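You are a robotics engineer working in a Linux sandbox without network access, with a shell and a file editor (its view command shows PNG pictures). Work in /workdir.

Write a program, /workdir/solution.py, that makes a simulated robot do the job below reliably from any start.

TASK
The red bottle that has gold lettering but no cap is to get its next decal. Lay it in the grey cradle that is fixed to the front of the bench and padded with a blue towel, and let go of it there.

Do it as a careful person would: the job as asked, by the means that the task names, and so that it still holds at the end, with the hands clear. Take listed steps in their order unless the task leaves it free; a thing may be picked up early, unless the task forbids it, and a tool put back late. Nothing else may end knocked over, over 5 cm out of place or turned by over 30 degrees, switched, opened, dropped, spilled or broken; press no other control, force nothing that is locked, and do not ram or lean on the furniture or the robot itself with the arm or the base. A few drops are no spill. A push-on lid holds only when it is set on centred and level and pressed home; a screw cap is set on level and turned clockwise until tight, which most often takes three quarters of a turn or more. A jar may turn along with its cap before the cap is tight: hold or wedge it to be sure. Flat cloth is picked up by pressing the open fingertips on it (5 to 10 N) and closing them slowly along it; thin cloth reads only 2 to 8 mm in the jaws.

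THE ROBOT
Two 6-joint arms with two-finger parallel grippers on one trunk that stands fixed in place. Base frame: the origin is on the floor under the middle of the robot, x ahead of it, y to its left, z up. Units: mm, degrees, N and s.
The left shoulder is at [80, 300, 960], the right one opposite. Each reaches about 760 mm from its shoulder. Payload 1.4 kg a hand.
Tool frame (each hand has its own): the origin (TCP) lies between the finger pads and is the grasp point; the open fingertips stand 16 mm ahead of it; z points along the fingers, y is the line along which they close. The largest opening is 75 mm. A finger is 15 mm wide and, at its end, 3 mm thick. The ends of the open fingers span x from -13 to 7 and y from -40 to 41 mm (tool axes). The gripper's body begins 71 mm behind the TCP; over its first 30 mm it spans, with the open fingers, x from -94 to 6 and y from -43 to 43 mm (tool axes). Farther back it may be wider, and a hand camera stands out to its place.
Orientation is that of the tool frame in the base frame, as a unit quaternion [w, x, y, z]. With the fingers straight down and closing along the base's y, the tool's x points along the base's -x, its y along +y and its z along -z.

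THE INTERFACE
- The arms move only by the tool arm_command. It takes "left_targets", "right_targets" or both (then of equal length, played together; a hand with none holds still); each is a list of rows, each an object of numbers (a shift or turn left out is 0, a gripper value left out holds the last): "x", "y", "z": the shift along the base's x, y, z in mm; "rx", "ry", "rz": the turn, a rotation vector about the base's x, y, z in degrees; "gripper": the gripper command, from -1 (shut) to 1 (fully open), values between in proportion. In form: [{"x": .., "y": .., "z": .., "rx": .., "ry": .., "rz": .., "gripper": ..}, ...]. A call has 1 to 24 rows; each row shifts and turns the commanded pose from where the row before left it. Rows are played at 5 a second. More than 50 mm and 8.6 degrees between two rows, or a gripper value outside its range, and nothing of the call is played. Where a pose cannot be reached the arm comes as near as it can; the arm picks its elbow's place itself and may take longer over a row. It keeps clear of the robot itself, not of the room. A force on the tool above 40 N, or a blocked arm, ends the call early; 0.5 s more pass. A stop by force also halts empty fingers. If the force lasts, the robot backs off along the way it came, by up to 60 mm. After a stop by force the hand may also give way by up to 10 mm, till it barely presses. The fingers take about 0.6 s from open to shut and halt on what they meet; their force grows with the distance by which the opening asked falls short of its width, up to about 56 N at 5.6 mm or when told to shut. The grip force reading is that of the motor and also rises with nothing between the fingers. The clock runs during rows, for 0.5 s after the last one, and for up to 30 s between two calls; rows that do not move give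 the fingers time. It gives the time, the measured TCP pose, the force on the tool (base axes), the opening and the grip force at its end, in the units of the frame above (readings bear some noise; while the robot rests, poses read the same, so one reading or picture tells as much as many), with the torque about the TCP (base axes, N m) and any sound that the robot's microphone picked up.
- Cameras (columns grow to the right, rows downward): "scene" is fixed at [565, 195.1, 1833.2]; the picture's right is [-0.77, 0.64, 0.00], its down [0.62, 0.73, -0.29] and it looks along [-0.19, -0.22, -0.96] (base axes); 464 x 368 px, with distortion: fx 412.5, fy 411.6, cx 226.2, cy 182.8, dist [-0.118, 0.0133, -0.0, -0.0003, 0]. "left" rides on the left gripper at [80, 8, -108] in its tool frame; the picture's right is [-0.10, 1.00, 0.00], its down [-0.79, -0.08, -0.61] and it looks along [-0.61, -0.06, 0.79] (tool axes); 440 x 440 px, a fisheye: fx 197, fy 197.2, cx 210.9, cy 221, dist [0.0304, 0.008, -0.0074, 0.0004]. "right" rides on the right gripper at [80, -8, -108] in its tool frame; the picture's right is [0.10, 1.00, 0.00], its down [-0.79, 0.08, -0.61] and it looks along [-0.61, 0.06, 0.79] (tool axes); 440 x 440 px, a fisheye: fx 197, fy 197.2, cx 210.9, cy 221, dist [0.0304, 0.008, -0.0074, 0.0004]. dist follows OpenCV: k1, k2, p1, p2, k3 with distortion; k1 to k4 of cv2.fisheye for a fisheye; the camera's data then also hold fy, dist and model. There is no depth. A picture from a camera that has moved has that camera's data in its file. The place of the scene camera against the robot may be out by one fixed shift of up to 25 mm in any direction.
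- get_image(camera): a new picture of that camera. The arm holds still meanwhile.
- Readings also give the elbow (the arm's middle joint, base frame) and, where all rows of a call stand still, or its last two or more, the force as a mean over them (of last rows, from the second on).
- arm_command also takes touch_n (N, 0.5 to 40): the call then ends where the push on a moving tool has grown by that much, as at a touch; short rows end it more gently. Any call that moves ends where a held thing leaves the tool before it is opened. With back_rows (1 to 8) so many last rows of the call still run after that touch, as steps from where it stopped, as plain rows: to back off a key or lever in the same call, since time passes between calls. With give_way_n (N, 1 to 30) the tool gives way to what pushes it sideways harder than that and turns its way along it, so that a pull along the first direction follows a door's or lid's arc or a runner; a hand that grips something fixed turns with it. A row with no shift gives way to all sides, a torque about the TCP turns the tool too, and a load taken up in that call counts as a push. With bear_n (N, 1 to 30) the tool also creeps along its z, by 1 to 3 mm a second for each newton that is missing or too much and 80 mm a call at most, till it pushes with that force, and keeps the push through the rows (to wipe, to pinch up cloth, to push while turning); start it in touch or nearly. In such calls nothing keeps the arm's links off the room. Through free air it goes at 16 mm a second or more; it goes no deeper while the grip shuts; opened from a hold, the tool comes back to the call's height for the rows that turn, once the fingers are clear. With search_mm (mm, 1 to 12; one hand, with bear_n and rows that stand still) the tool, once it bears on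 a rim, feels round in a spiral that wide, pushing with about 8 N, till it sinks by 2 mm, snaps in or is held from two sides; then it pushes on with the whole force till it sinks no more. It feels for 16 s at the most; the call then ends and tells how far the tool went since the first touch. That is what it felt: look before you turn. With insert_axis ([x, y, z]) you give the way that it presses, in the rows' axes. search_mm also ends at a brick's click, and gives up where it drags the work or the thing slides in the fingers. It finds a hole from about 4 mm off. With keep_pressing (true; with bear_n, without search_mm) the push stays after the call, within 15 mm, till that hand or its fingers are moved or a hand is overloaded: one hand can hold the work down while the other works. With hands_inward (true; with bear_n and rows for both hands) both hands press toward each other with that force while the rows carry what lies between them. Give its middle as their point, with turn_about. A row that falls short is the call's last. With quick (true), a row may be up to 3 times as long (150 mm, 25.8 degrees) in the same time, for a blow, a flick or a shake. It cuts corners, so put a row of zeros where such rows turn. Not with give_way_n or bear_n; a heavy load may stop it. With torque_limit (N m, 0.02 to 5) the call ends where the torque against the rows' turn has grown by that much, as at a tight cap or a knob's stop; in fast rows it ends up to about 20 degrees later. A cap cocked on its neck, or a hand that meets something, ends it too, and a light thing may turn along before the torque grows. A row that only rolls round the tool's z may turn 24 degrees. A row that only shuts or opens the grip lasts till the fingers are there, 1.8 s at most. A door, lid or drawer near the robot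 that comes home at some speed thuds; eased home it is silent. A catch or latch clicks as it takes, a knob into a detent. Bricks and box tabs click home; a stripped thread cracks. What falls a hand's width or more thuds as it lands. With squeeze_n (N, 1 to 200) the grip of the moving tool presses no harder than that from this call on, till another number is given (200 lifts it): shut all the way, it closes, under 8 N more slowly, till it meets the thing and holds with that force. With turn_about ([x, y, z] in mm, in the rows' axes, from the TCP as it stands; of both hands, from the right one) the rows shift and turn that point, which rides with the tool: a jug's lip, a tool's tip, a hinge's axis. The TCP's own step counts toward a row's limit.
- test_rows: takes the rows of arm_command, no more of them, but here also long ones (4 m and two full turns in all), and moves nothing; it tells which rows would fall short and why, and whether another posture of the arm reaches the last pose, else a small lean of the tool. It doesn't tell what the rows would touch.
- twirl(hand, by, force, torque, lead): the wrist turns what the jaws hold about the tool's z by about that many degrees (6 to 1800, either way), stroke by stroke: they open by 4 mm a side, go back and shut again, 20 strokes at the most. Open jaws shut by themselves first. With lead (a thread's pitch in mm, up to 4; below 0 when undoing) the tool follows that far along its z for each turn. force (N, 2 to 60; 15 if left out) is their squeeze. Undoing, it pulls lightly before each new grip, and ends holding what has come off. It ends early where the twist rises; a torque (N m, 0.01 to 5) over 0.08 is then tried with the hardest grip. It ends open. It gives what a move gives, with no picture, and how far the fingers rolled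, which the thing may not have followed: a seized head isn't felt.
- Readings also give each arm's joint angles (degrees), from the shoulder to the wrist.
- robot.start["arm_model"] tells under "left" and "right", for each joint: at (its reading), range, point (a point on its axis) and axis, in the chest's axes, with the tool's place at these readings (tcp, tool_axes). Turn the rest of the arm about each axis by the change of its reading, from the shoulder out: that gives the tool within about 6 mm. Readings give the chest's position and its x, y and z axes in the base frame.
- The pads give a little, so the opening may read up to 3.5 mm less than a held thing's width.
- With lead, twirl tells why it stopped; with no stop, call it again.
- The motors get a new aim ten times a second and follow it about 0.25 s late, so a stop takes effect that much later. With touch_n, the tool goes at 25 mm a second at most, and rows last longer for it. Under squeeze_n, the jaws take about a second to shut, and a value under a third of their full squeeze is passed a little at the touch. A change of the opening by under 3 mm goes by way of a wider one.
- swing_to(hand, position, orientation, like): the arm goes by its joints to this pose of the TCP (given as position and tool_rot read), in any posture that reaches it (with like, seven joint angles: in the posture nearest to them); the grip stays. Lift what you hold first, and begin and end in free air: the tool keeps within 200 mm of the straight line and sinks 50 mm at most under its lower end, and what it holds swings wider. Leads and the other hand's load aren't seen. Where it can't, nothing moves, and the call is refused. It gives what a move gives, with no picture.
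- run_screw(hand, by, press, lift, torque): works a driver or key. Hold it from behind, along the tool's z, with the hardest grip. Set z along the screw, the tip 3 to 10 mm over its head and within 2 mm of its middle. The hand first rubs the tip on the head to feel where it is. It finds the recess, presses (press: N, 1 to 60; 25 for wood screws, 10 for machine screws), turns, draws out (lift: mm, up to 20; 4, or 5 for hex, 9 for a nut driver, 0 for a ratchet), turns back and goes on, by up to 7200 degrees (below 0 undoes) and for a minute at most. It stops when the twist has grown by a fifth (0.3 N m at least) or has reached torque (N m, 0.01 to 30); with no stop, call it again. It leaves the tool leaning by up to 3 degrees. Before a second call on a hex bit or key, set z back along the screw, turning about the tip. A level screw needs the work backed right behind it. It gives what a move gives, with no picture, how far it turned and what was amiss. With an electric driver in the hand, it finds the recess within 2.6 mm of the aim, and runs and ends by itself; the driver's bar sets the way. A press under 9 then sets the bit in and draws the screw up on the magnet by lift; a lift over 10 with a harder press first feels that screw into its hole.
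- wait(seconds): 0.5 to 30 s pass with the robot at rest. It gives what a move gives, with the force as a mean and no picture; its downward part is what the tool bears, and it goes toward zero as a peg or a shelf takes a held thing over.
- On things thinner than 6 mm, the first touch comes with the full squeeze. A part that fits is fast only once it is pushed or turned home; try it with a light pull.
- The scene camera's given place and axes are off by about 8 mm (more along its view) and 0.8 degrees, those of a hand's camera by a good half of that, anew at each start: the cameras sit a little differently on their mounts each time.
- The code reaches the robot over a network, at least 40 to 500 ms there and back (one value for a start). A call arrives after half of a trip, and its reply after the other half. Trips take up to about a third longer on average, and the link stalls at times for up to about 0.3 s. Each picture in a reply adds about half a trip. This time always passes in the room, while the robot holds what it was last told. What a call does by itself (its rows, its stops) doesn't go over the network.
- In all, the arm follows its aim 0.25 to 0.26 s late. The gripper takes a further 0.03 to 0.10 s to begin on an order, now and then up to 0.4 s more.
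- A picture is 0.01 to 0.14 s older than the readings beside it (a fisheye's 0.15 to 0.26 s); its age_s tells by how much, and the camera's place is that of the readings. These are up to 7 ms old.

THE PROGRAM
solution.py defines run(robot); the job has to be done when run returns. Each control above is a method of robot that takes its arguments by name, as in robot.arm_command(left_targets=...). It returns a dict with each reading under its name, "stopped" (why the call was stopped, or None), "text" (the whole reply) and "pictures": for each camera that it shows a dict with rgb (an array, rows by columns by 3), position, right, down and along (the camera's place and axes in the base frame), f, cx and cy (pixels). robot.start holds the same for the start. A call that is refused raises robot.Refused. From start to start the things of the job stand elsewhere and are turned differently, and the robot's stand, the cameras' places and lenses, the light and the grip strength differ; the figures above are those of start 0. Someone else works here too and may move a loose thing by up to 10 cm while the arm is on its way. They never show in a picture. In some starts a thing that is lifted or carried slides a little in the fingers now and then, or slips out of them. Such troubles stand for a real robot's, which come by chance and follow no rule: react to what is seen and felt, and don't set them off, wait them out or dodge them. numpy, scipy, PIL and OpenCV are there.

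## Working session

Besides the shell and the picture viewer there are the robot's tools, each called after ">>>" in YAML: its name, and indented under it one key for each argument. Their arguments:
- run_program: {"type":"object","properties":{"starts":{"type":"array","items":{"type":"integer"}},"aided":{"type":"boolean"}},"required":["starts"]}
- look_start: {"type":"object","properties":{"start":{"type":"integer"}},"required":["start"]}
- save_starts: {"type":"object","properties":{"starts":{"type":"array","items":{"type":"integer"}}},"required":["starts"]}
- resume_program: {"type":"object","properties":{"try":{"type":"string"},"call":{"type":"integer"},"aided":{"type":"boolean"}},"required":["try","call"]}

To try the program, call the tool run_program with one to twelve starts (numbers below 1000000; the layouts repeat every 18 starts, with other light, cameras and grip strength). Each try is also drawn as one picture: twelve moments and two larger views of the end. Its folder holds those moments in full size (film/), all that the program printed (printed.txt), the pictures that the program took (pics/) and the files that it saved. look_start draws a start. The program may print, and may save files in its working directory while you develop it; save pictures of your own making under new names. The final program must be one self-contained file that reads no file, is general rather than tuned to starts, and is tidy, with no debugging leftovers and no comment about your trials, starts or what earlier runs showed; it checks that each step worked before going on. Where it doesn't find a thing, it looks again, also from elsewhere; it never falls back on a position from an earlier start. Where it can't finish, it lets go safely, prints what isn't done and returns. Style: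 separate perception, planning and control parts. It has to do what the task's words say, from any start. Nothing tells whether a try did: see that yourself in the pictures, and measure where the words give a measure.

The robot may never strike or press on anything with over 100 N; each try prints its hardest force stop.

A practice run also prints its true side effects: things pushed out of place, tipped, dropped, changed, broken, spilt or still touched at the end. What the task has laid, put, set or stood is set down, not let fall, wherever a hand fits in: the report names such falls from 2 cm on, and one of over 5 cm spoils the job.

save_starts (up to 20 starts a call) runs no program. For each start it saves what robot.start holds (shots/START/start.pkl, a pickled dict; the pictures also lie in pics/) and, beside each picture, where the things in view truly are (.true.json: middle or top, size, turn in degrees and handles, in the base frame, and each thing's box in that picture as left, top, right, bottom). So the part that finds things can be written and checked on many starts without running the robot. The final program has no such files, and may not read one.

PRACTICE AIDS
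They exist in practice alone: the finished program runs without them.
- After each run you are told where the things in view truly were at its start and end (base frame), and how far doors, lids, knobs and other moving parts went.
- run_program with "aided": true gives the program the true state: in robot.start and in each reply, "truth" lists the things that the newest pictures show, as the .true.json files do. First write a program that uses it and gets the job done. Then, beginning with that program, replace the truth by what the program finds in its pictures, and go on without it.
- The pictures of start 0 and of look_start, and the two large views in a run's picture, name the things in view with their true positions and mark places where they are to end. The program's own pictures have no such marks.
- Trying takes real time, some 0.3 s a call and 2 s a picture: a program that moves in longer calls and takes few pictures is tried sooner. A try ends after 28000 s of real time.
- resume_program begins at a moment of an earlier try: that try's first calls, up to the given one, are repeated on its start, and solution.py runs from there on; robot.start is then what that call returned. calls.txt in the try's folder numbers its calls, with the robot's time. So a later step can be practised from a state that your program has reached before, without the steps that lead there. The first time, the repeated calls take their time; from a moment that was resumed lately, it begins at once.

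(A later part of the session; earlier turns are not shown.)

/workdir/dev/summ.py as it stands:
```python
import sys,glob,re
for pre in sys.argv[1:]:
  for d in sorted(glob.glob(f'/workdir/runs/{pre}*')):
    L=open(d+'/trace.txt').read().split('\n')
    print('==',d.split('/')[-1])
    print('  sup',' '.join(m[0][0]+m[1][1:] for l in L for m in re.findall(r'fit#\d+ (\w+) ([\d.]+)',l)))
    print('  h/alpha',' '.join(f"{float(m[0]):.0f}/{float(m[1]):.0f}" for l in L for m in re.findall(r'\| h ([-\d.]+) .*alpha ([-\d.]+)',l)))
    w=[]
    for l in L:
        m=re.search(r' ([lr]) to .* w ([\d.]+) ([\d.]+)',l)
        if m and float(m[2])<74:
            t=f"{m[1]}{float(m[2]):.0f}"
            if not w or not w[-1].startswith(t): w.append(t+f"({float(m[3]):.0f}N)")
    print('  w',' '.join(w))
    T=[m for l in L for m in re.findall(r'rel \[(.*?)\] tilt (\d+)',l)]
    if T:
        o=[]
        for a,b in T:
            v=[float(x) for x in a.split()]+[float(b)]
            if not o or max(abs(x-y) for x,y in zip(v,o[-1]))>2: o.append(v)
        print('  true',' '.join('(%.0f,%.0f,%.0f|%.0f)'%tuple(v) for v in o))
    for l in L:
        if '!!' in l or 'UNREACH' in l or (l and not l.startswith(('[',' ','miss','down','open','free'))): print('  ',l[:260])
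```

>>> run_program:
  starts: [100,101,102,103,104,105,106,107]

```text
start 100: the program ran to its end; ended at 83 s after 60 calls; force stops 0; side effects: none; picture: runs/011_start100/film.png
truly, at the start (base frame, mm): decorated bottle middle [412.0, 217.0, 982.0], turned 155.0 degrees; bottle cradle top [475.0, -106.0, 912.0], turned -90.0 degrees; gold stripe decal middle [391.0, -292.0, 880.0], its own corners [[391.0, -187.0, 880.0], [384.0, -398.0, 880.0], [391.0, -398.0, 880.0], [398.0, -187.0, 880.0]], 100% lying open; small rubber squeegee middle [427.0, -227.0, 883.0], turned -180.0 degrees; blue towel middle [405.0, -97.0, 914.0], its own corners [[453.0, -33.0, 905.0], [455.0, -162.0, 914.0], [452.0, -154.0, 923.0], [445.0, -25.0, 911.0]], 51% lying open; band decal sheet middle [566.0, -339.0, 923.0], its own corners [[449.0, -233.0, 922.0], [433.0, -422.0, 923.0], [682.0, -444.0, 923.0], [698.0, -255.0, 923.0]], 100% lying open; band decal sheet middle [566.0, -346.0, 922.0], its own corners [[444.0, -248.0, 922.0], [439.0, -438.0, 923.0], [688.0, -444.0, 923.0], [693.0, -254.0, 923.0]], 100% lying open; sponge middle [440.0, 600.0, 896.0]; beige tub middle [578.0, -383.0, 899.0], turned -90.0 degrees; black tray middle [608.0, -356.0, 917.0], turned -90.0 degrees; bottle swab middle [556.0, 399.0, 886.0], turned 15.0 degrees; drinking flask middle [575.0, 515.0, 989.0], turned -90.0 degrees; seal decal middle [648.0, -184.0, 936.0], its own corners [[625.0, -178.0, 937.0], [642.0, -207.0, 936.0], [671.0, -190.0, 937.0], [654.0, -161.0, 936.0]], 100% lying open; stripe decal sheet middle [675.0, -358.0, 922.0], its own corners [[589.0, -250.0, 922.0], [601.0, -475.0, 922.0], [761.0, -466.0, 922.0], [749.0, -242.0, 922.0]], 100%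 lying open; large rubber squeegee middle [549.0, 99.0, 883.0], turned -76.0 degrees; pink tub middle [690.0, -177.0, 906.0], turned -101.0 degrees
truly, at the end (base frame, mm): decorated bottle middle [481.0, -108.0, 971.0], turned 109.0 degrees; bottle cradle top [475.0, -106.0, 912.0], turned -90.0 degrees; blue towel middle [405.0, -98.0, 914.0], its own corners [[454.0, -34.0, 905.0], [455.0, -162.0, 914.0], [452.0, -157.0, 923.0], [445.0, -27.0, 914.0]], 51% lying open; small rubber squeegee middle [427.0, -227.0, 883.0], turned -180.0 degrees; gold stripe decal middle [391.0, -292.0, 880.0], its own corners [[391.0, -187.0, 880.0], [384.0, -398.0, 880.0], [391.0, -398.0, 880.0], [398.0, -187.0, 880.0]], 100% lying open; large rubber squeegee middle [549.0, 99.0, 883.0], turned -76.0 degrees; band decal middle [647.0, -60.0, 936.0], its own corners [[627.0, 28.0, 937.0], [631.0, -148.0, 937.0], [667.0, -147.0, 937.0], [663.0, 28.0, 937.0]], 100% lying open; band decal sheet middle [566.0, -339.0, 923.0], its own corners [[449.0, -233.0, 922.0], [433.0, -422.0, 923.0], [682.0, -444.0, 923.0], [698.0, -255.0, 923.0]], 100% lying open; band decal sheet middle [566.0, -346.0, 922.0], its own corners [[444.0, -248.0, 922.0], [439.0, -438.0, 923.0], [688.0, -444.0, 923.0], [693.0, -254.0, 923.0]], 100% lying open; seal decal middle [648.0, -184.0, 936.0], its own corners [[625.0, -178.0, 937.0], [642.0, -207.0, 936.0], [671.0, -190.0, 937.0], [654.0, -161.0, 936.0]], 100% lying open; name decal middle [695.0, -10.0, 936.0], its own corners [[676.0, -54.0, 936.0], [708.0, -56.0, 937.0], [714.0, 34.0, 936.0], [682.0, 36.0, 936.0]], 100% lying open; black tray middle [608.0, -356.0, 917.0], turned -90.0 degrees; beige tub middle [578.0, -383.0, 899.0], turned -90.0 degrees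; pink tub middle [690.0, -177.0, 906.0], turned -101.0 degrees; seal decal middle [700.0, -160.0, 936.0], its own corners [[680.0, -146.0, 936.0], [686.0, -180.0, 936.0], [720.0, -174.0, 937.0], [714.0, -140.0, 936.0]], 100% lying open; seal decal middle [702.0, -105.0, 936.0], its own corners [[690.0, -84.0, 937.0], [681.0, -117.0, 937.0], [714.0, -126.0, 936.0], [723.0, -93.0, 936.0]], 100% lying open

start 101: the program ran to its end; ended at 107 s after 63 calls; force stops 0; side effects: none; picture: runs/011_start101/film.png
truly, at the start (base frame, mm): decorated bottle middle [518.0, 253.0, 982.0], turned -87.0 degrees; bottle cradle top [525.0, -56.0, 912.0], turned -90.0 degrees; gold stripe decal middle [441.0, -242.0, 880.0], its own corners [[441.0, -137.0, 880.0], [434.0, -348.0, 880.0], [441.0, -348.0, 880.0], [448.0, -137.0, 880.0]], 100% lying open; small rubber squeegee middle [477.0, -177.0, 883.0], turned -180.0 degrees; blue towel middle [455.0, -47.0, 914.0], its own corners [[503.0, 17.0, 905.0], [505.0, -112.0, 914.0], [502.0, -104.0, 923.0], [495.0, 25.0, 911.0]], 51% lying open; band decal sheet middle [616.0, -289.0, 923.0], its own corners [[499.0, -183.0, 922.0], [483.0, -372.0, 923.0], [732.0, -394.0, 923.0], [748.0, -205.0, 923.0]], 100% lying open; band decal sheet middle [616.0, -296.0, 922.0], its own corners [[494.0, -198.0, 922.0], [489.0, -388.0, 923.0], [738.0, -394.0, 923.0], [743.0, -204.0, 923.0]], 100% lying open; beige tub middle [628.0, -333.0, 899.0], turned -90.0 degrees; large rubber squeegee middle [599.0, 149.0, 883.0], turned -76.0 degrees; black tray middle [658.0, -306.0, 917.0], turned -90.0 degrees; bottle swab middle [606.0, 449.0, 886.0], turned 15.0 degrees; sponge middle [490.0, 650.0, 896.0];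 wipe sachet middle [669.0, 506.0, 882.0]; stripe decal sheet middle [725.0, -308.0, 922.0], its own corners [[639.0, -200.0, 922.0], [651.0, -425.0, 922.0], [811.0, -416.0, 922.0], [799.0, -192.0, 922.0]], 100% lying open; drinking flask middle [625.0, 565.0, 989.0], turned -90.0 degrees; seal decal middle [698.0, -134.0, 936.0], its own corners [[675.0, -128.0, 937.0], [692.0, -157.0, 936.0], [721.0, -140.0, 937.0], [704.0, -111.0, 936.0]], 100% lying open
truly, at the end (base frame, mm): decorated bottle middle [536.0, -56.0, 971.0], turned -97.0 degrees; bottle cradle top [525.0, -56.0, 912.0], turned -90.0 degrees; blue towel middle [455.0, -47.0, 914.0], its own corners [[504.0, 16.0, 905.0], [505.0, -112.0, 914.0], [503.0, -105.0, 923.0], [494.0, 25.0, 912.0]], 51% lying open; small rubber squeegee middle [477.0, -177.0, 883.0], turned -180.0 degrees; gold stripe decal middle [441.0, -242.0, 880.0], its own corners [[441.0, -137.0, 880.0], [434.0, -348.0, 880.0], [441.0, -348.0, 880.0], [448.0, -137.0, 880.0]], 100% lying open; large rubber squeegee middle [599.0, 149.0, 883.0], turned -76.0 degrees; band decal middle [697.0, -10.0, 936.0], its own corners [[677.0, 78.0, 937.0], [681.0, -98.0, 937.0], [717.0, -97.0, 937.0], [713.0, 78.0, 937.0]], 100% lying open; band decal sheet middle [616.0, -289.0, 923.0], its own corners [[499.0, -183.0, 922.0], [483.0, -372.0, 923.0], [732.0, -394.0, 923.0], [748.0, -205.0, 923.0]], 100% lying open; seal decal middle [698.0, -134.0, 936.0], its own corners [[675.0, -128.0, 937.0], [692.0, -157.0, 936.0], [721.0, -140.0, 937.0], [704.0, -111.0, 936.0]], 100% lying open; band decal sheet middle [616.0, -296.0, 922.0], its own corners [[494.0, -198.0, 922.0], [489.0, -388.0, 923.0], [738.0, -394.0, 923.0], [743.0, -204.0, 923.0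]], 100% lying open; name decal middle [745.0, 40.0, 936.0], its own corners [[726.0, -4.0, 936.0], [758.0, -6.0, 937.0], [764.0, 84.0, 936.0], [732.0, 86.0, 936.0]], 100% lying open; black tray middle [658.0, -306.0, 917.0], turned -90.0 degrees; beige tub middle [628.0, -333.0, 899.0], turned -90.0 degrees; pink tub middle [740.0, -127.0, 906.0], turned -101.0 degrees; seal decal middle [750.0, -110.0, 936.0], its own corners [[730.0, -96.0, 936.0], [736.0, -130.0, 936.0], [770.0, -124.0, 937.0], [764.0, -90.0, 936.0]], 100% lying open; seal decal middle [752.0, -55.0, 936.0], its own corners [[740.0, -34.0, 937.0], [731.0, -67.0, 937.0], [764.0, -76.0, 936.0], [773.0, -43.0, 936.0]], 100% lying open

start 102: the program ran to its end; ended at 94 s after 53 calls; force stops 0; side effects: none; picture: runs/011_start102/film.png
truly, at the start (base frame, mm): decorated bottle middle [456.0, 268.0, 982.0], turned 92.0 degrees; bottle cradle top [475.0, -56.0, 912.0], turned -90.0 degrees; gold stripe decal middle [391.0, -242.0, 880.0], its own corners [[391.0, -137.0, 880.0], [384.0, -348.0, 880.0], [391.0, -348.0, 880.0], [398.0, -137.0, 880.0]], 100% lying open; small rubber squeegee middle [427.0, -177.0, 883.0], turned -180.0 degrees; band decal sheet middle [566.0, -289.0, 923.0], its own corners [[449.0, -183.0, 922.0], [433.0, -372.0, 923.0], [682.0, -394.0, 923.0], [698.0, -205.0, 923.0]], 100% lying open; band decal sheet middle [566.0, -296.0, 922.0], its own corners [[444.0, -198.0, 922.0], [439.0, -388.0, 923.0], [688.0, -394.0, 923.0], [693.0, -204.0, 923.0]], 100% lying open; blue towel middle [405.0, -47.0, 914.0], its own corners [[453.0, 17.0, 905.0], [455.0, -112.0, 914.0], [452.0, -104.0, 923.0], [445.0, 25.0, 911.0]], 51% lying open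; beige tub middle [578.0, -333.0, 899.0], turned -90.0 degrees; black tray middle [608.0, -306.0, 917.0], turned -90.0 degrees; sponge middle [440.0, 650.0, 896.0]; bottle swab middle [556.0, 449.0, 886.0], turned 15.0 degrees; large rubber squeegee middle [549.0, 149.0, 883.0], turned -76.0 degrees; drinking flask middle [575.0, 565.0, 989.0], turned -90.0 degrees; stripe decal sheet middle [675.0, -308.0, 922.0], its own corners [[589.0, -200.0, 922.0], [601.0, -425.0, 922.0], [761.0, -416.0, 922.0], [749.0, -192.0, 922.0]], 100% lying open; seal decal middle [648.0, -134.0, 936.0], its own corners [[625.0, -128.0, 937.0], [642.0, -157.0, 936.0], [671.0, -140.0, 937.0], [654.0, -111.0, 936.0]], 100% lying open; lid middle [575.0, 565.0, 1090.0], turned -90.0 degrees
truly, at the end (base frame, mm): decorated bottle middle [485.0, -56.0, 971.0], turned 81.0 degrees; bottle cradle top [475.0, -56.0, 912.0], turned -90.0 degrees; blue towel middle [405.0, -47.0, 914.0], its own corners [[453.0, 16.0, 905.0], [455.0, -112.0, 914.0], [452.0, -105.0, 923.0], [444.0, 25.0, 912.0]], 51% lying open; small rubber squeegee middle [427.0, -177.0, 883.0], turned -180.0 degrees; gold stripe decal middle [391.0, -242.0, 880.0], its own corners [[391.0, -137.0, 880.0], [384.0, -348.0, 880.0], [391.0, -348.0, 880.0], [398.0, -137.0, 880.0]], 100% lying open; large rubber squeegee middle [549.0, 149.0, 883.0], turned -76.0 degrees; band decal middle [647.0, -10.0, 936.0], its own corners [[627.0, 78.0, 937.0], [631.0, -98.0, 937.0], [667.0, -97.0, 937.0], [663.0, 78.0, 937.0]], 100% lying open; band decal sheet middle [566.0, -289.0, 923.0], its own corners [[449.0, -183.0, 922.0], [433.0, -372.0, 923.0], [682.0, -394.0, 923.0], [698.0, -205.0, 923.0]], 100% lying open; seal decal middle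 [648.0, -134.0, 936.0], its own corners [[625.0, -128.0, 937.0], [642.0, -157.0, 936.0], [671.0, -140.0, 937.0], [654.0, -111.0, 936.0]], 100% lying open; band decal sheet middle [566.0, -296.0, 922.0], its own corners [[444.0, -198.0, 922.0], [439.0, -388.0, 923.0], [688.0, -394.0, 923.0], [693.0, -204.0, 923.0]], 100% lying open; name decal middle [695.0, 40.0, 936.0], its own corners [[676.0, -4.0, 936.0], [708.0, -6.0, 937.0], [714.0, 84.0, 936.0], [682.0, 86.0, 936.0]], 100% lying open; black tray middle [608.0, -306.0, 917.0], turned -90.0 degrees; beige tub middle [578.0, -333.0, 899.0], turned -90.0 degrees; pink tub middle [690.0, -127.0, 906.0], turned -101.0 degrees; seal decal middle [702.0, -55.0, 936.0], its own corners [[690.0, -34.0, 937.0], [681.0, -67.0, 937.0], [714.0, -76.0, 936.0], [723.0, -43.0, 936.0]], 100% lying open; seal decal middle [700.0, -110.0, 936.0], its own corners [[680.0, -96.0, 936.0], [686.0, -130.0, 936.0], [720.0, -124.0, 937.0], [714.0, -90.0, 936.0]], 100% lying open

start 103: the program ran to its end; ended at 89 s after 58 calls; force stops 0; side effects: none; picture: runs/011_start103/film.png
truly, at the start (base frame, mm): decorated bottle middle [547.0, 242.0, 982.0], turned 2.0 degrees; bottle cradle top [575.0, -56.0, 912.0], turned -90.0 degrees; gold stripe decal middle [491.0, -242.0, 880.0], its own corners [[491.0, -137.0, 880.0], [484.0, -348.0, 880.0], [491.0, -348.0, 880.0], [498.0, -137.0, 880.0]], 100% lying open; small rubber squeegee middle [527.0, -177.0, 883.0], turned -180.0 degrees; band decal sheet middle [666.0, -289.0, 923.0], its own corners [[549.0, -183.0, 922.0], [533.0, -372.0, 923.0], [782.0, -394.0, 923.0], [798.0, -205.0, 923.0]], 100% lying open; band decal sheet middle [666.0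, -296.0, 922.0], its own corners [[544.0, -198.0, 922.0], [539.0, -388.0, 923.0], [788.0, -394.0, 923.0], [793.0, -204.0, 923.0]], 100% lying open; blue towel middle [505.0, -47.0, 914.0], its own corners [[553.0, 17.0, 905.0], [555.0, -112.0, 914.0], [552.0, -104.0, 923.0], [545.0, 25.0, 911.0]], 51% lying open; beige tub middle [678.0, -333.0, 899.0], turned -90.0 degrees; black tray middle [708.0, -306.0, 917.0], turned -90.0 degrees; large rubber squeegee middle [649.0, 149.0, 883.0], turned -76.0 degrees; stripe decal sheet middle [775.0, -308.0, 922.0], its own corners [[689.0, -200.0, 922.0], [701.0, -425.0, 922.0], [861.0, -416.0, 922.0], [849.0, -192.0, 922.0]], 100% lying open; seal decal middle [748.0, -134.0, 936.0], its own corners [[725.0, -128.0, 937.0], [742.0, -157.0, 936.0], [771.0, -140.0, 937.0], [754.0, -111.0, 936.0]], 100% lying open; sponge middle [540.0, 650.0, 896.0]; bottle swab middle [656.0, 449.0, 886.0], turned 15.0 degrees; pink tub middle [790.0, -127.0, 906.0], turned -101.0 degrees; seal decal middle [800.0, -110.0, 936.0], its own corners [[780.0, -96.0, 936.0], [786.0, -130.0, 936.0], [820.0, -124.0, 937.0], [814.0, -90.0, 936.0]], 100% lying open
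truly, at the end (base frame, mm): decorated bottle middle [585.0, -56.0, 971.0], turned -48.0 degrees; bottle cradle top [575.0, -56.0, 912.0], turned -90.0 degrees; blue towel middle [505.0, -47.0, 914.0], its own corners [[554.0, 16.0, 905.0], [555.0, -112.0, 913.0], [553.0, -105.0, 923.0], [544.0, 25.0, 912.0]], 51% lying open; small rubber squeegee middle [527.0, -177.0, 883.0], turned -180.0 degrees; gold stripe decal middle [491.0, -242.0, 880.0], its own corners [[491.0, -137.0, 880.0], [484.0, -348.0, 880.0], [491.0, -348.0, 880.0], [498.0, -137.0, 880.0]], 100% lying open; large rubber squeegee middle [649.0, 149.0, 883.0], turned -76.0 degrees; band decal sheet middle [666.0, -289.0, 923.0], its own corners [[549.0, -183.0, 922.0], [533.0, -372.0, 923.0], [782.0, -394.0, 923.0], [798.0, -205.0, 923.0]], 100% lying open; seal decal middle [748.0, -134.0, 936.0], its own corners [[725.0, -128.0, 937.0], [742.0, -157.0, 936.0], [771.0, -140.0, 937.0], [754.0, -111.0, 936.0]], 100% lying open; band decal middle [747.0, -10.0, 936.0], its own corners [[727.0, 78.0, 937.0], [731.0, -98.0, 937.0], [767.0, -97.0, 937.0], [763.0, 78.0, 937.0]], 100% lying open; band decal sheet middle [666.0, -296.0, 922.0], its own corners [[544.0, -198.0, 922.0], [539.0, -388.0, 923.0], [788.0, -394.0, 923.0], [793.0, -204.0, 923.0]], 100% lying open; name decal middle [795.0, 40.0, 936.0], its own corners [[776.0, -4.0, 936.0], [808.0, -6.0, 937.0], [814.0, 84.0, 936.0], [782.0, 86.0, 936.0]], 100% lying open; black tray middle [708.0, -306.0, 917.0], turned -90.0 degrees; beige tub middle [678.0, -333.0, 899.0], turned -90.0 degrees; pink tub middle [790.0, -127.0, 906.0], turned -101.0 degrees; seal decal middle [800.0, -110.0, 936.0], its own corners [[780.0, -96.0, 936.0], [786.0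, -130.0, 936.0], [820.0, -124.0, 937.0], [814.0, -90.0, 936.0]], 100% lying open; seal decal middle [802.0, -55.0, 936.0], its own corners [[790.0, -34.0, 937.0], [781.0, -67.0, 937.0], [814.0, -76.0, 936.0], [823.0, -43.0, 936.0]], 100% lying open

start 104: the program ran to its end; ended at 90 s after 54 calls; force stops 0; side effects: none; picture: runs/011_start104/film.png
truly, at the start (base frame, mm): decorated bottle middle [539.0, 269.0, 982.0], turned 38.0 degrees; bottle cradle top [525.0, -56.0, 912.0], turned -90.0 degrees; gold stripe decal middle [441.0, -242.0, 880.0], its own corners [[441.0, -137.0, 880.0], [434.0, -348.0, 880.0], [441.0, -348.0, 880.0], [448.0, -137.0, 880.0]], 100% lying open; small rubber squeegee middle [477.0, -177.0, 883.0], turned -180.0 degrees; blue towel middle [455.0, -47.0, 914.0], its own corners [[503.0, 17.0, 905.0], [505.0, -112.0, 914.0], [502.0, -104.0, 923.0], [495.0, 25.0, 911.0]], 51% lying open; band decal sheet middle [616.0, -289.0, 923.0], its own corners [[499.0, -183.0, 922.0], [483.0, -372.0, 923.0], [732.0, -394.0, 923.0], [748.0, -205.0, 923.0]], 100% lying open; band decal sheet middle [616.0, -296.0, 922.0], its own corners [[494.0, -198.0, 922.0], [489.0, -388.0, 923.0], [738.0, -394.0, 923.0], [743.0, -204.0, 923.0]], 100% lying open; beige tub middle [628.0, -333.0, 899.0], turned -90.0 degrees; large rubber squeegee middle [599.0, 149.0, 883.0], turned -76.0 degrees; black tray middle [658.0, -306.0, 917.0], turned -90.0 degrees; bottle swab middle [606.0, 449.0, 886.0], turned 15.0 degrees; sponge middle [490.0, 650.0, 896.0]; wipe sachet middle [669.0, 506.0, 882.0]; stripe decal sheet middle [725.0, -308.0, 922.0], its own corners [[639.0, -200.0, 922.0], [651.0, -425.0, 922.0], [811.0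, -416.0, 922.0], [799.0, -192.0, 922.0]], 100% lying open; drinking flask middle [625.0, 565.0, 989.0], turned -90.0 degrees; seal decal middle [698.0, -134.0, 936.0], its own corners [[675.0, -128.0, 937.0], [692.0, -157.0, 936.0], [721.0, -140.0, 937.0], [704.0, -111.0, 936.0]], 100% lying open
truly, at the end (base frame, mm): decorated bottle middle [531.0, -57.0, 970.0], turned 44.0 degrees; bottle cradle top [525.0, -56.0, 912.0], turned -90.0 degrees; blue towel middle [455.0, -48.0, 914.0], its own corners [[504.0, 16.0, 905.0], [505.0, -112.0, 914.0], [502.0, -107.0, 923.0], [495.0, 23.0, 913.0]], 51% lying open; small rubber squeegee middle [477.0, -177.0, 883.0], turned -180.0 degrees; gold stripe decal middle [441.0, -242.0, 880.0], its own corners [[441.0, -137.0, 880.0], [434.0, -348.0, 880.0], [441.0, -348.0, 880.0], [448.0, -137.0, 880.0]], 100% lying open; large rubber squeegee middle [599.0, 149.0, 883.0], turned -76.0 degrees; band decal sheet middle [616.0, -289.0, 923.0], its own corners [[499.0, -183.0, 922.0], [483.0, -372.0, 923.0], [732.0, -394.0, 923.0], [748.0, -205.0, 923.0]], 100% lying open; seal decal middle [698.0, -134.0, 936.0], its own corners [[675.0, -128.0, 937.0], [692.0, -157.0, 936.0], [721.0, -140.0, 937.0], [704.0, -111.0, 936.0]], 100% lying open; band decal middle [697.0, -10.0, 936.0], its own corners [[677.0, 78.0, 937.0], [681.0, -98.0, 937.0], [717.0, -97.0, 937.0], [713.0, 78.0, 937.0]], 100% lying open; band decal sheet middle [616.0, -296.0, 922.0], its own corners [[494.0, -198.0, 922.0], [489.0, -388.0, 923.0], [738.0, -394.0, 923.0], [743.0, -204.0, 923.0]], 100% lying open; name decal middle [745.0, 40.0, 936.0], its own corners [[726.0, -4.0, 936.0], [758.0, -6.0, 937.0], [764.0, 84.0, 936.0], [732.0, 86.0, 936.0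]], 100% lying open; black tray middle [658.0, -306.0, 917.0], turned -90.0 degrees; beige tub middle [628.0, -333.0, 899.0], turned -90.0 degrees; pink tub middle [740.0, -127.0, 906.0], turned -101.0 degrees; seal decal middle [750.0, -110.0, 936.0], its own corners [[730.0, -96.0, 936.0], [736.0, -130.0, 936.0], [770.0, -124.0, 937.0], [764.0, -90.0, 936.0]], 100% lying open; seal decal middle [752.0, -55.0, 936.0], its own corners [[740.0, -34.0, 937.0], [731.0, -67.0, 937.0], [764.0, -76.0, 936.0], [773.0, -43.0, 936.0]], 100% lying open

start 105: the program ran to its end; ended at 115 s after 76 calls; force stops 0; side effects: none; picture: runs/011_start105/film.png
truly, at the start (base frame, mm): decorated bottle middle [470.0, 291.0, 982.0], turned -33.0 degrees; bottle cradle top [525.0, -56.0, 912.0], turned -90.0 degrees; gold stripe decal middle [441.0, -242.0, 880.0], its own corners [[441.0, -137.0, 880.0], [434.0, -348.0, 880.0], [441.0, -348.0, 880.0], [448.0, -137.0, 880.0]], 100% lying open; small rubber squeegee middle [477.0, -177.0, 883.0], turned -180.0 degrees; wad of backing paper middle [447.0, 808.0, 898.0], turned -90.0 degrees; blue towel middle [455.0, -47.0, 914.0], its own corners [[503.0, 17.0, 905.0], [505.0, -112.0, 914.0], [502.0, -104.0, 923.0], [495.0, 25.0, 911.0]], 51% lying open; band decal sheet middle [616.0, -289.0, 923.0], its own corners [[499.0, -183.0, 922.0], [483.0, -372.0, 923.0], [732.0, -394.0, 923.0], [748.0, -205.0, 923.0]], 100% lying open; band decal sheet middle [616.0, -296.0, 922.0], its own corners [[494.0, -198.0, 922.0], [489.0, -388.0, 923.0], [738.0, -394.0, 923.0], [743.0, -204.0, 923.0]], 100% lying open; beige tub middle [628.0, -333.0, 899.0], turned -90.0 degrees; black tray middle [658.0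, -306.0, 917.0], turned -90.0 degrees; wad of backing paper middle [471.0, 878.0, 898.0], turned -90.0 degrees; drinking flask middle [625.0, 565.0, 989.0], turned -90.0 degrees; bottle swab middle [606.0, 449.0, 886.0], turned 15.0 degrees; stripe decal sheet middle [725.0, -308.0, 922.0], its own corners [[639.0, -200.0, 922.0], [651.0, -425.0, 922.0], [811.0, -416.0, 922.0], [799.0, -192.0, 922.0]], 100% lying open; seal decal middle [698.0, -134.0, 936.0], its own corners [[675.0, -128.0, 937.0], [692.0, -157.0, 936.0], [721.0, -140.0, 937.0], [704.0, -111.0, 936.0]], 100% lying open
truly, at the end (base frame, mm): decorated bottle middle [534.0, -55.0, 971.0], turned -80.0 degrees; bottle cradle top [525.0, -56.0, 912.0], turned -90.0 degrees; blue towel middle [455.0, -47.0, 914.0], its own corners [[504.0, 16.0, 905.0], [505.0, -112.0, 914.0], [502.0, -105.0, 923.0], [494.0, 24.0, 913.0]], 51% lying open; small rubber squeegee middle [477.0, -177.0, 883.0], turned -180.0 degrees; gold stripe decal middle [441.0, -242.0, 880.0], its own corners [[441.0, -137.0, 880.0], [434.0, -348.0, 880.0], [441.0, -348.0, 880.0], [448.0, -137.0, 880.0]], 100% lying open; large rubber squeegee middle [599.0, 149.0, 883.0], turned -76.0 degrees; band decal middle [697.0, -10.0, 936.0], its own corners [[677.0, 78.0, 937.0], [681.0, -98.0, 937.0], [717.0, -97.0, 937.0], [713.0, 78.0, 937.0]], 100% lying open; band decal sheet middle [616.0, -289.0, 923.0], its own corners [[499.0, -183.0, 922.0], [483.0, -372.0, 923.0], [732.0, -394.0, 923.0], [748.0, -205.0, 923.0]], 100% lying open; seal decal middle [698.0, -134.0, 936.0], its own corners [[675.0, -128.0, 937.0], [692.0, -157.0, 936.0], [721.0, -140.0, 937.0], [704.0, -111.0, 936.0]], 100% lying open; band decal sheet middle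 [616.0, -296.0, 922.0], its own corners [[494.0, -198.0, 922.0], [489.0, -388.0, 923.0], [738.0, -394.0, 923.0], [743.0, -204.0, 923.0]], 100% lying open; name decal middle [745.0, 40.0, 936.0], its own corners [[726.0, -4.0, 936.0], [758.0, -6.0, 937.0], [764.0, 84.0, 936.0], [732.0, 86.0, 936.0]], 100% lying open; black tray middle [658.0, -306.0, 917.0], turned -90.0 degrees; beige tub middle [628.0, -333.0, 899.0], turned -90.0 degrees; seal decal middle [752.0, -55.0, 936.0], its own corners [[740.0, -34.0, 937.0], [731.0, -67.0, 937.0], [764.0, -76.0, 936.0], [773.0, -43.0, 936.0]], 100% lying open; pink tub middle [740.0, -127.0, 906.0], turned -101.0 degrees; seal decal middle [750.0, -110.0, 936.0], its own corners [[730.0, -96.0, 936.0], [736.0, -130.0, 936.0], [770.0, -124.0, 937.0], [764.0, -90.0, 936.0]], 100% lying open

start 106: the program ran to its end; ended at 101 s after 57 calls; force stops 0; side effects: none; picture: runs/011_start106/film.png
truly, at the start (base frame, mm): decorated bottle middle [482.0, 291.0, 982.0], turned 92.0 degrees; bottle cradle top [425.0, -56.0, 912.0], turned -90.0 degrees; large rubber squeegee middle [499.0, 149.0, 883.0], turned -76.0 degrees; gold stripe decal middle [341.0, -242.0, 880.0], its own corners [[341.0, -137.0, 880.0], [334.0, -348.0, 880.0], [341.0, -348.0, 880.0], [348.0, -137.0, 880.0]], 100% lying open; bottle swab middle [506.0, 449.0, 886.0], turned 15.0 degrees; beige tub middle [528.0, -333.0, 899.0], turned -90.0 degrees; band decal sheet middle [516.0, -296.0, 922.0], its own corners [[394.0, -198.0, 922.0], [389.0, -388.0, 923.0], [638.0, -394.0, 923.0], [643.0, -204.0, 923.0]], 100% lying open; band decal sheet middle [516.0, -289.0, 923.0], its own corners [[399.0, -183.0, 922.0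], [383.0, -372.0, 923.0], [632.0, -394.0, 923.0], [648.0, -205.0, 923.0]], 100% lying open; drinking flask middle [525.0, 565.0, 989.0], turned -90.0 degrees; lid middle [525.0, 565.0, 1090.0], turned -90.0 degrees; small rubber squeegee middle [377.0, -177.0, 883.0], turned -180.0 degrees; wipe sachet middle [569.0, 506.0, 882.0]; blue towel middle [355.0, -47.0, 914.0], its own corners [[403.0, 17.0, 905.0], [405.0, -112.0, 914.0], [402.0, -104.0, 923.0], [395.0, 25.0, 911.0]], 51% lying open; black tray middle [558.0, -306.0, 917.0], turned -90.0 degrees; sponge middle [390.0, 650.0, 896.0]; bench scale middle [450.0, -795.0, 889.0], turned -90.0 degrees
truly, at the end (base frame, mm): decorated bottle middle [430.0, -55.0, 970.0], turned 81.0 degrees; bottle cradle top [425.0, -56.0, 912.0], turned -90.0 degrees; blue towel middle [355.0, -47.0, 914.0], its own corners [[404.0, 16.0, 905.0], [405.0, -112.0, 914.0], [402.0, -106.0, 923.0], [395.0, 24.0, 913.0]], 51% lying open; small rubber squeegee middle [377.0, -177.0, 883.0], turned -180.0 degrees; gold stripe decal middle [341.0, -242.0, 880.0], its own corners [[341.0, -137.0, 880.0], [334.0, -348.0, 880.0], [341.0, -348.0, 880.0], [348.0, -137.0, 880.0]], 100% lying open; large rubber squeegee middle [499.0, 149.0, 883.0], turned -76.0 degrees; seal decal middle [598.0, -134.0, 936.0], its own corners [[575.0, -128.0, 937.0], [592.0, -157.0, 936.0], [621.0, -140.0, 937.0], [604.0, -111.0, 936.0]], 100% lying open; band decal sheet middle [516.0, -289.0, 923.0], its own corners [[399.0, -183.0, 922.0], [383.0, -372.0, 923.0], [632.0, -394.0, 923.0], [648.0, -205.0, 923.0]], 100% lying open; band decal middle [597.0, -10.0, 936.0], its own corners [[577.0, 78.0, 937.0], [581.0, -98.0, 937.0], [617.0, -97.0,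 937.0], [613.0, 78.0, 937.0]], 100% lying open; band decal sheet middle [516.0, -296.0, 922.0], its own corners [[394.0, -198.0, 922.0], [389.0, -388.0, 923.0], [638.0, -394.0, 923.0], [643.0, -204.0, 923.0]], 100% lying open; name decal middle [645.0, 40.0, 936.0], its own corners [[626.0, -4.0, 936.0], [658.0, -6.0, 937.0], [664.0, 84.0, 936.0], [632.0, 86.0, 936.0]], 100% lying open; black tray middle [558.0, -306.0, 917.0], turned -90.0 degrees; pink tub middle [640.0, -127.0, 906.0], turned -101.0 degrees; beige tub middle [528.0, -333.0, 899.0], turned -90.0 degrees; seal decal middle [650.0, -110.0, 936.0], its own corners [[630.0, -96.0, 936.0], [636.0, -130.0, 936.0], [670.0, -124.0, 937.0], [664.0, -90.0, 936.0]], 100% lying open; seal decal middle [652.0, -55.0, 936.0], its own corners [[640.0, -34.0, 937.0], [631.0, -67.0, 937.0], [664.0, -76.0, 936.0], [673.0, -43.0, 936.0]], 100% lying open
truly, parts that move: bench scale tare button slides from 0 (shut) to 2 (open) mm: -0 at the start, -0 to -0 on the way, -0 at the end

start 107: the program ran to its end; ended at 100 s after 61 calls; force stops 0; side effects: none; picture: runs/011_start107/film.png
truly, at the start (base frame, mm): decorated bottle middle [419.0, 239.0, 982.0], turned 62.0 degrees; bottle cradle top [475.0, -56.0, 912.0], turned -90.0 degrees; gold stripe decal middle [391.0, -242.0, 880.0], its own corners [[391.0, -137.0, 880.0], [384.0, -348.0, 880.0], [391.0, -348.0, 880.0], [398.0, -137.0, 880.0]], 100% lying open; small rubber squeegee middle [427.0, -177.0, 883.0], turned -180.0 degrees; band decal sheet middle [566.0, -289.0, 923.0], its own corners [[449.0, -183.0, 922.0], [433.0, -372.0, 923.0], [682.0, -394.0, 923.0], [698.0, -205.0, 923.0]], 100% lying open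; band decal sheet middle [566.0, -296.0, 922.0], its own corners [[444.0, -198.0, 922.0], [439.0, -388.0, 923.0], [688.0, -394.0, 923.0], [693.0, -204.0, 923.0]], 100% lying open; blue towel middle [405.0, -47.0, 914.0], its own corners [[453.0, 17.0, 905.0], [455.0, -112.0, 914.0], [452.0, -104.0, 923.0], [445.0, 25.0, 911.0]], 51% lying open; beige tub middle [578.0, -333.0, 899.0], turned -90.0 degrees; black tray middle [608.0, -306.0, 917.0], turned -90.0 degrees; sponge middle [440.0, 650.0, 896.0]; bottle swab middle [556.0, 449.0, 886.0], turned 15.0 degrees; large rubber squeegee middle [549.0, 149.0, 883.0], turned -76.0 degrees; drinking flask middle [575.0, 565.0, 989.0], turned -90.0 degrees; stripe decal sheet middle [675.0, -308.0, 922.0], its own corners [[589.0, -200.0, 922.0], [601.0, -425.0, 922.0], [761.0, -416.0, 922.0], [749.0, -192.0, 922.0]], 100% lying open; seal decal middle [648.0, -134.0, 936.0], its own corners [[625.0, -128.0, 937.0], [642.0, -157.0, 936.0], [671.0, -140.0, 937.0], [654.0, -111.0, 936.0]], 100% lying open; pink tub middle [690.0, -127.0, 906.0], turned -101.0 degrees
truly, at the end (base frame, mm): decorated bottle middle [480.0, -55.0, 970.0], turned 66.0 degrees; bottle cradle top [475.0, -56.0, 912.0], turned -90.0 degrees; blue towel middle [405.0, -47.0, 914.0], its own corners [[453.0, 16.0, 905.0], [455.0, -112.0, 913.0], [453.0, -105.0, 923.0], [444.0, 25.0, 912.0]], 51% lying open; small rubber squeegee middle [427.0, -177.0, 883.0], turned -180.0 degrees; gold stripe decal middle [391.0, -242.0, 880.0], its own corners [[391.0, -137.0, 880.0], [384.0, -348.0, 880.0], [391.0, -348.0, 880.0], [398.0, -137.0, 880.0]], 100% lying open; large rubber squeegee middle [549.0, 149.0, 883.0], turned -76.0 degrees; band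 decal middle [647.0, -10.0, 936.0], its own corners [[627.0, 78.0, 937.0], [631.0, -98.0, 937.0], [667.0, -97.0, 937.0], [663.0, 78.0, 937.0]], 100% lying open; band decal sheet middle [566.0, -289.0, 923.0], its own corners [[449.0, -183.0, 922.0], [433.0, -372.0, 923.0], [682.0, -394.0, 923.0], [698.0, -205.0, 923.0]], 100% lying open; name decal middle [695.0, 40.0, 936.0], its own corners [[676.0, -4.0, 936.0], [708.0, -6.0, 937.0], [714.0, 84.0, 936.0], [682.0, 86.0, 936.0]], 100% lying open; band decal sheet middle [566.0, -296.0, 922.0], its own corners [[444.0, -198.0, 922.0], [439.0, -388.0, 923.0], [688.0, -394.0, 923.0], [693.0, -204.0, 923.0]], 100% lying open; seal decal middle [648.0, -134.0, 936.0], its own corners [[625.0, -128.0, 937.0], [642.0, -157.0, 936.0], [671.0, -140.0, 937.0], [654.0, -111.0, 936.0]], 100% lying open; seal decal middle [702.0, -55.0, 936.0], its own corners [[690.0, -34.0, 937.0], [681.0, -67.0, 937.0], [714.0, -76.0, 936.0], [723.0, -43.0, 936.0]], 100% lying open; beige tub middle [578.0, -333.0, 899.0], turned -90.0 degrees; black tray middle [608.0, -306.0, 917.0], turned -90.0 degrees; white tray liner middle [728.0, -28.0, 937.0], its own corners [[584.0, 107.0, 945.0], [584.0, -163.0, 946.0], [873.0, -163.0, 936.0], [873.0, 107.0, 936.0]], 100% lying open; grey tub middle [726.0, 16.0, 906.0], turned -90.0 degrees
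```

```bash
cd /workdir
python3 dev/summ.py 011 | grep -v '^  w \|gold'; grep -h 'fit#2 \|fit#3 ' runs/011_*/trace.txt | cut -c1-75
```

```text
== 011_start100
  sup F.92 F.93 B.97 B.98 B.90 B.89 B.78 B.90 B.84 B.87 B.77 B.73 B.78 B.80 C.80 B.59 B.52 B.58 B.56 B.50 B.55 B.64
  h/alpha 250/120 210/109 195/107 193/107 193/108 5/75 -1/76 -6/76 2/76 3/76 32/76 34/76
== 011_start101
  sup F.90 F.89 B.93 B.92 B.87 B.85 B.86 B.89 B.91 B.77 B.69 B.74 B.78 C.82 B.55 B.51 B.52 B.52 B.52 B.55 B.63
  h/alpha 250/120 213/109 192/107 193/107 194/108 12/70 -5/77 0/76 2/76 32/76 36/76
== 011_start102
  sup F.92 F.91 B.91 B.92 B.86 B.88 B.90 B.88 B.74 B.72 B.62 C.81 B.50 B.48 B.54 B.54 B.50 B.47 B.54
  h/alpha 261/117 209/109 193/108 197/110 -1/71 -4/75 1/76 3/76 34/75
== 011_start103
  sup F.92 F.92 B.95 B.99 B.90 B.77 B.91 B.90 B.74 B.66 B.72 C.77 B.53 B.64 B.52 B.58 B.49 B.56 B.63
  h/alpha 247/121 211/108 193/108 195/108 7/70 -5/76 2/76 2/76 34/76
== 011_start104
  sup F.94 F.93 B.99 B.97 B.89 B.83 B.83 B.84 B.75 B.68 B.65 C.81 B.50 B.55 B.58 B.54 B.60 B.60 B.71
  h/alpha 258/120 211/108 192/108 197/110 7/74 -5/76 1/76 32/76 35/76
== 011_start105
  sup F.95 F.94 B.00 B.99 B.95 B.92 B.78 B.86 B.91 B.90 B.78 B.74 B.68 B.72 C.83 B.57 B.54 B.56 B.66 B.53 B.56 B.56 B.60
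  h/alpha 255/120 210/108 194/108 192/107 191/107 20/71 -8/76 -7/76 -5/76 0/76 33/76 33/76
== 011_start106
  sup F.92 F.89 B.99 B.98 B.92 B.92 B.88 B.90 B.88 B.73 B.66 B.66 C.79 B.48 B.58 B.62 B.53 B.49 B.52 B.61
  h/alpha 265/117 208/108 191/108 193/107 193/107 -2/76 -5/76 3/76 32/76 34/76
== 011_start107
  sup F.74 F.92 B.92 B.95 B.91 B.76 B.90 B.85 B.86 B.68 B.75 B.69 C.81 B.62 B.54 B.62 B.58 B.57 B.55 B.69
  h/alpha 264/120 207/107 191/108 197/109 -15/77 -3/76 -4/76 3/77 2/76 33/76
   fit#2 BOTTLE 0.97 d [ 5.2 24.3  5.2 -0.2  1.2  0.2] c [417.  221.1 987.2
   fit#3 BOTTLE 0.98 d [ 1.3 -5.9  0.9 -0.9 -0.7  0. ] c [417.1 216.8 988.1
   fit#2 BOTTLE 0.93 d [  9.1 -25.6  15.1  -0.1   0.2  -0.2] c [526.1 246.1
   fit#3 BOTTLE 0.92 d [-1.6  3.  -0.8  0.1 -1.5 -0. ] c [521.8 248.9 996.3
   fit#2 BOTTLE 0.91 d [-7.8 14.3 -2.7  3.4  3.1 -0.1] c [462.  269.2 978.9
   fit#3 BOTTLE 0.92 d [ 1.1  2.4  1.9 -0.1 -1.1 -0.1] c [461.2 271.8 980.9
   fit#2 BOTTLE 0.95 d [-4.9 -8.6 17.8  2.5 -1.2 -0. ] c [554.7 243.8 999.7
   fit#3 BOTTLE 0.99 d [-3.4 -1.5  0.9 -0.3 -0.7 -0. ] c [ 549.9  242.8 100
   fit#2 BOTTLE 0.99 d [20.3 10.3  3.8 -0.   0.8  0. ] c [543.5 265.4 985.8
   fit#3 BOTTLE 0.97 d [ 0.5  5.9 -0.2  0.4 -0.5 -0. ] c [543.  270.5 985.6
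   fit#2 BOTTLE 1.00 d [ 1.5 13.8  8.1 -0.7  0.2 -0.1] c [474.1 290.8 990.1
   fit#3 BOTTLE 0.99 d [-0.7 -1.3 -0.5 -0.3  0.  -0. ] c [473.4 290.1 989.6
   fit#2 BOTTLE 0.99 d [-0.7 -1.5 -7.9 -0.6  3.3  0. ] c [480.3 291.8 973.9
   fit#3 BOTTLE 0.98 d [ 3.2 -2.   1.2 -0.3  0.4  0. ] c [484.1 290.2 975. 
   fit#2 BOTTLE 0.92 d [-4.5  9.7 -6.1  1.3  1.2 -0.1] c [420.4 237.4 975.9
   fit#3 BOTTLE 0.95 d [-0.   5.4  1.2  0.6  0.6 -0. ] c [421.5 241.6 976.9
```

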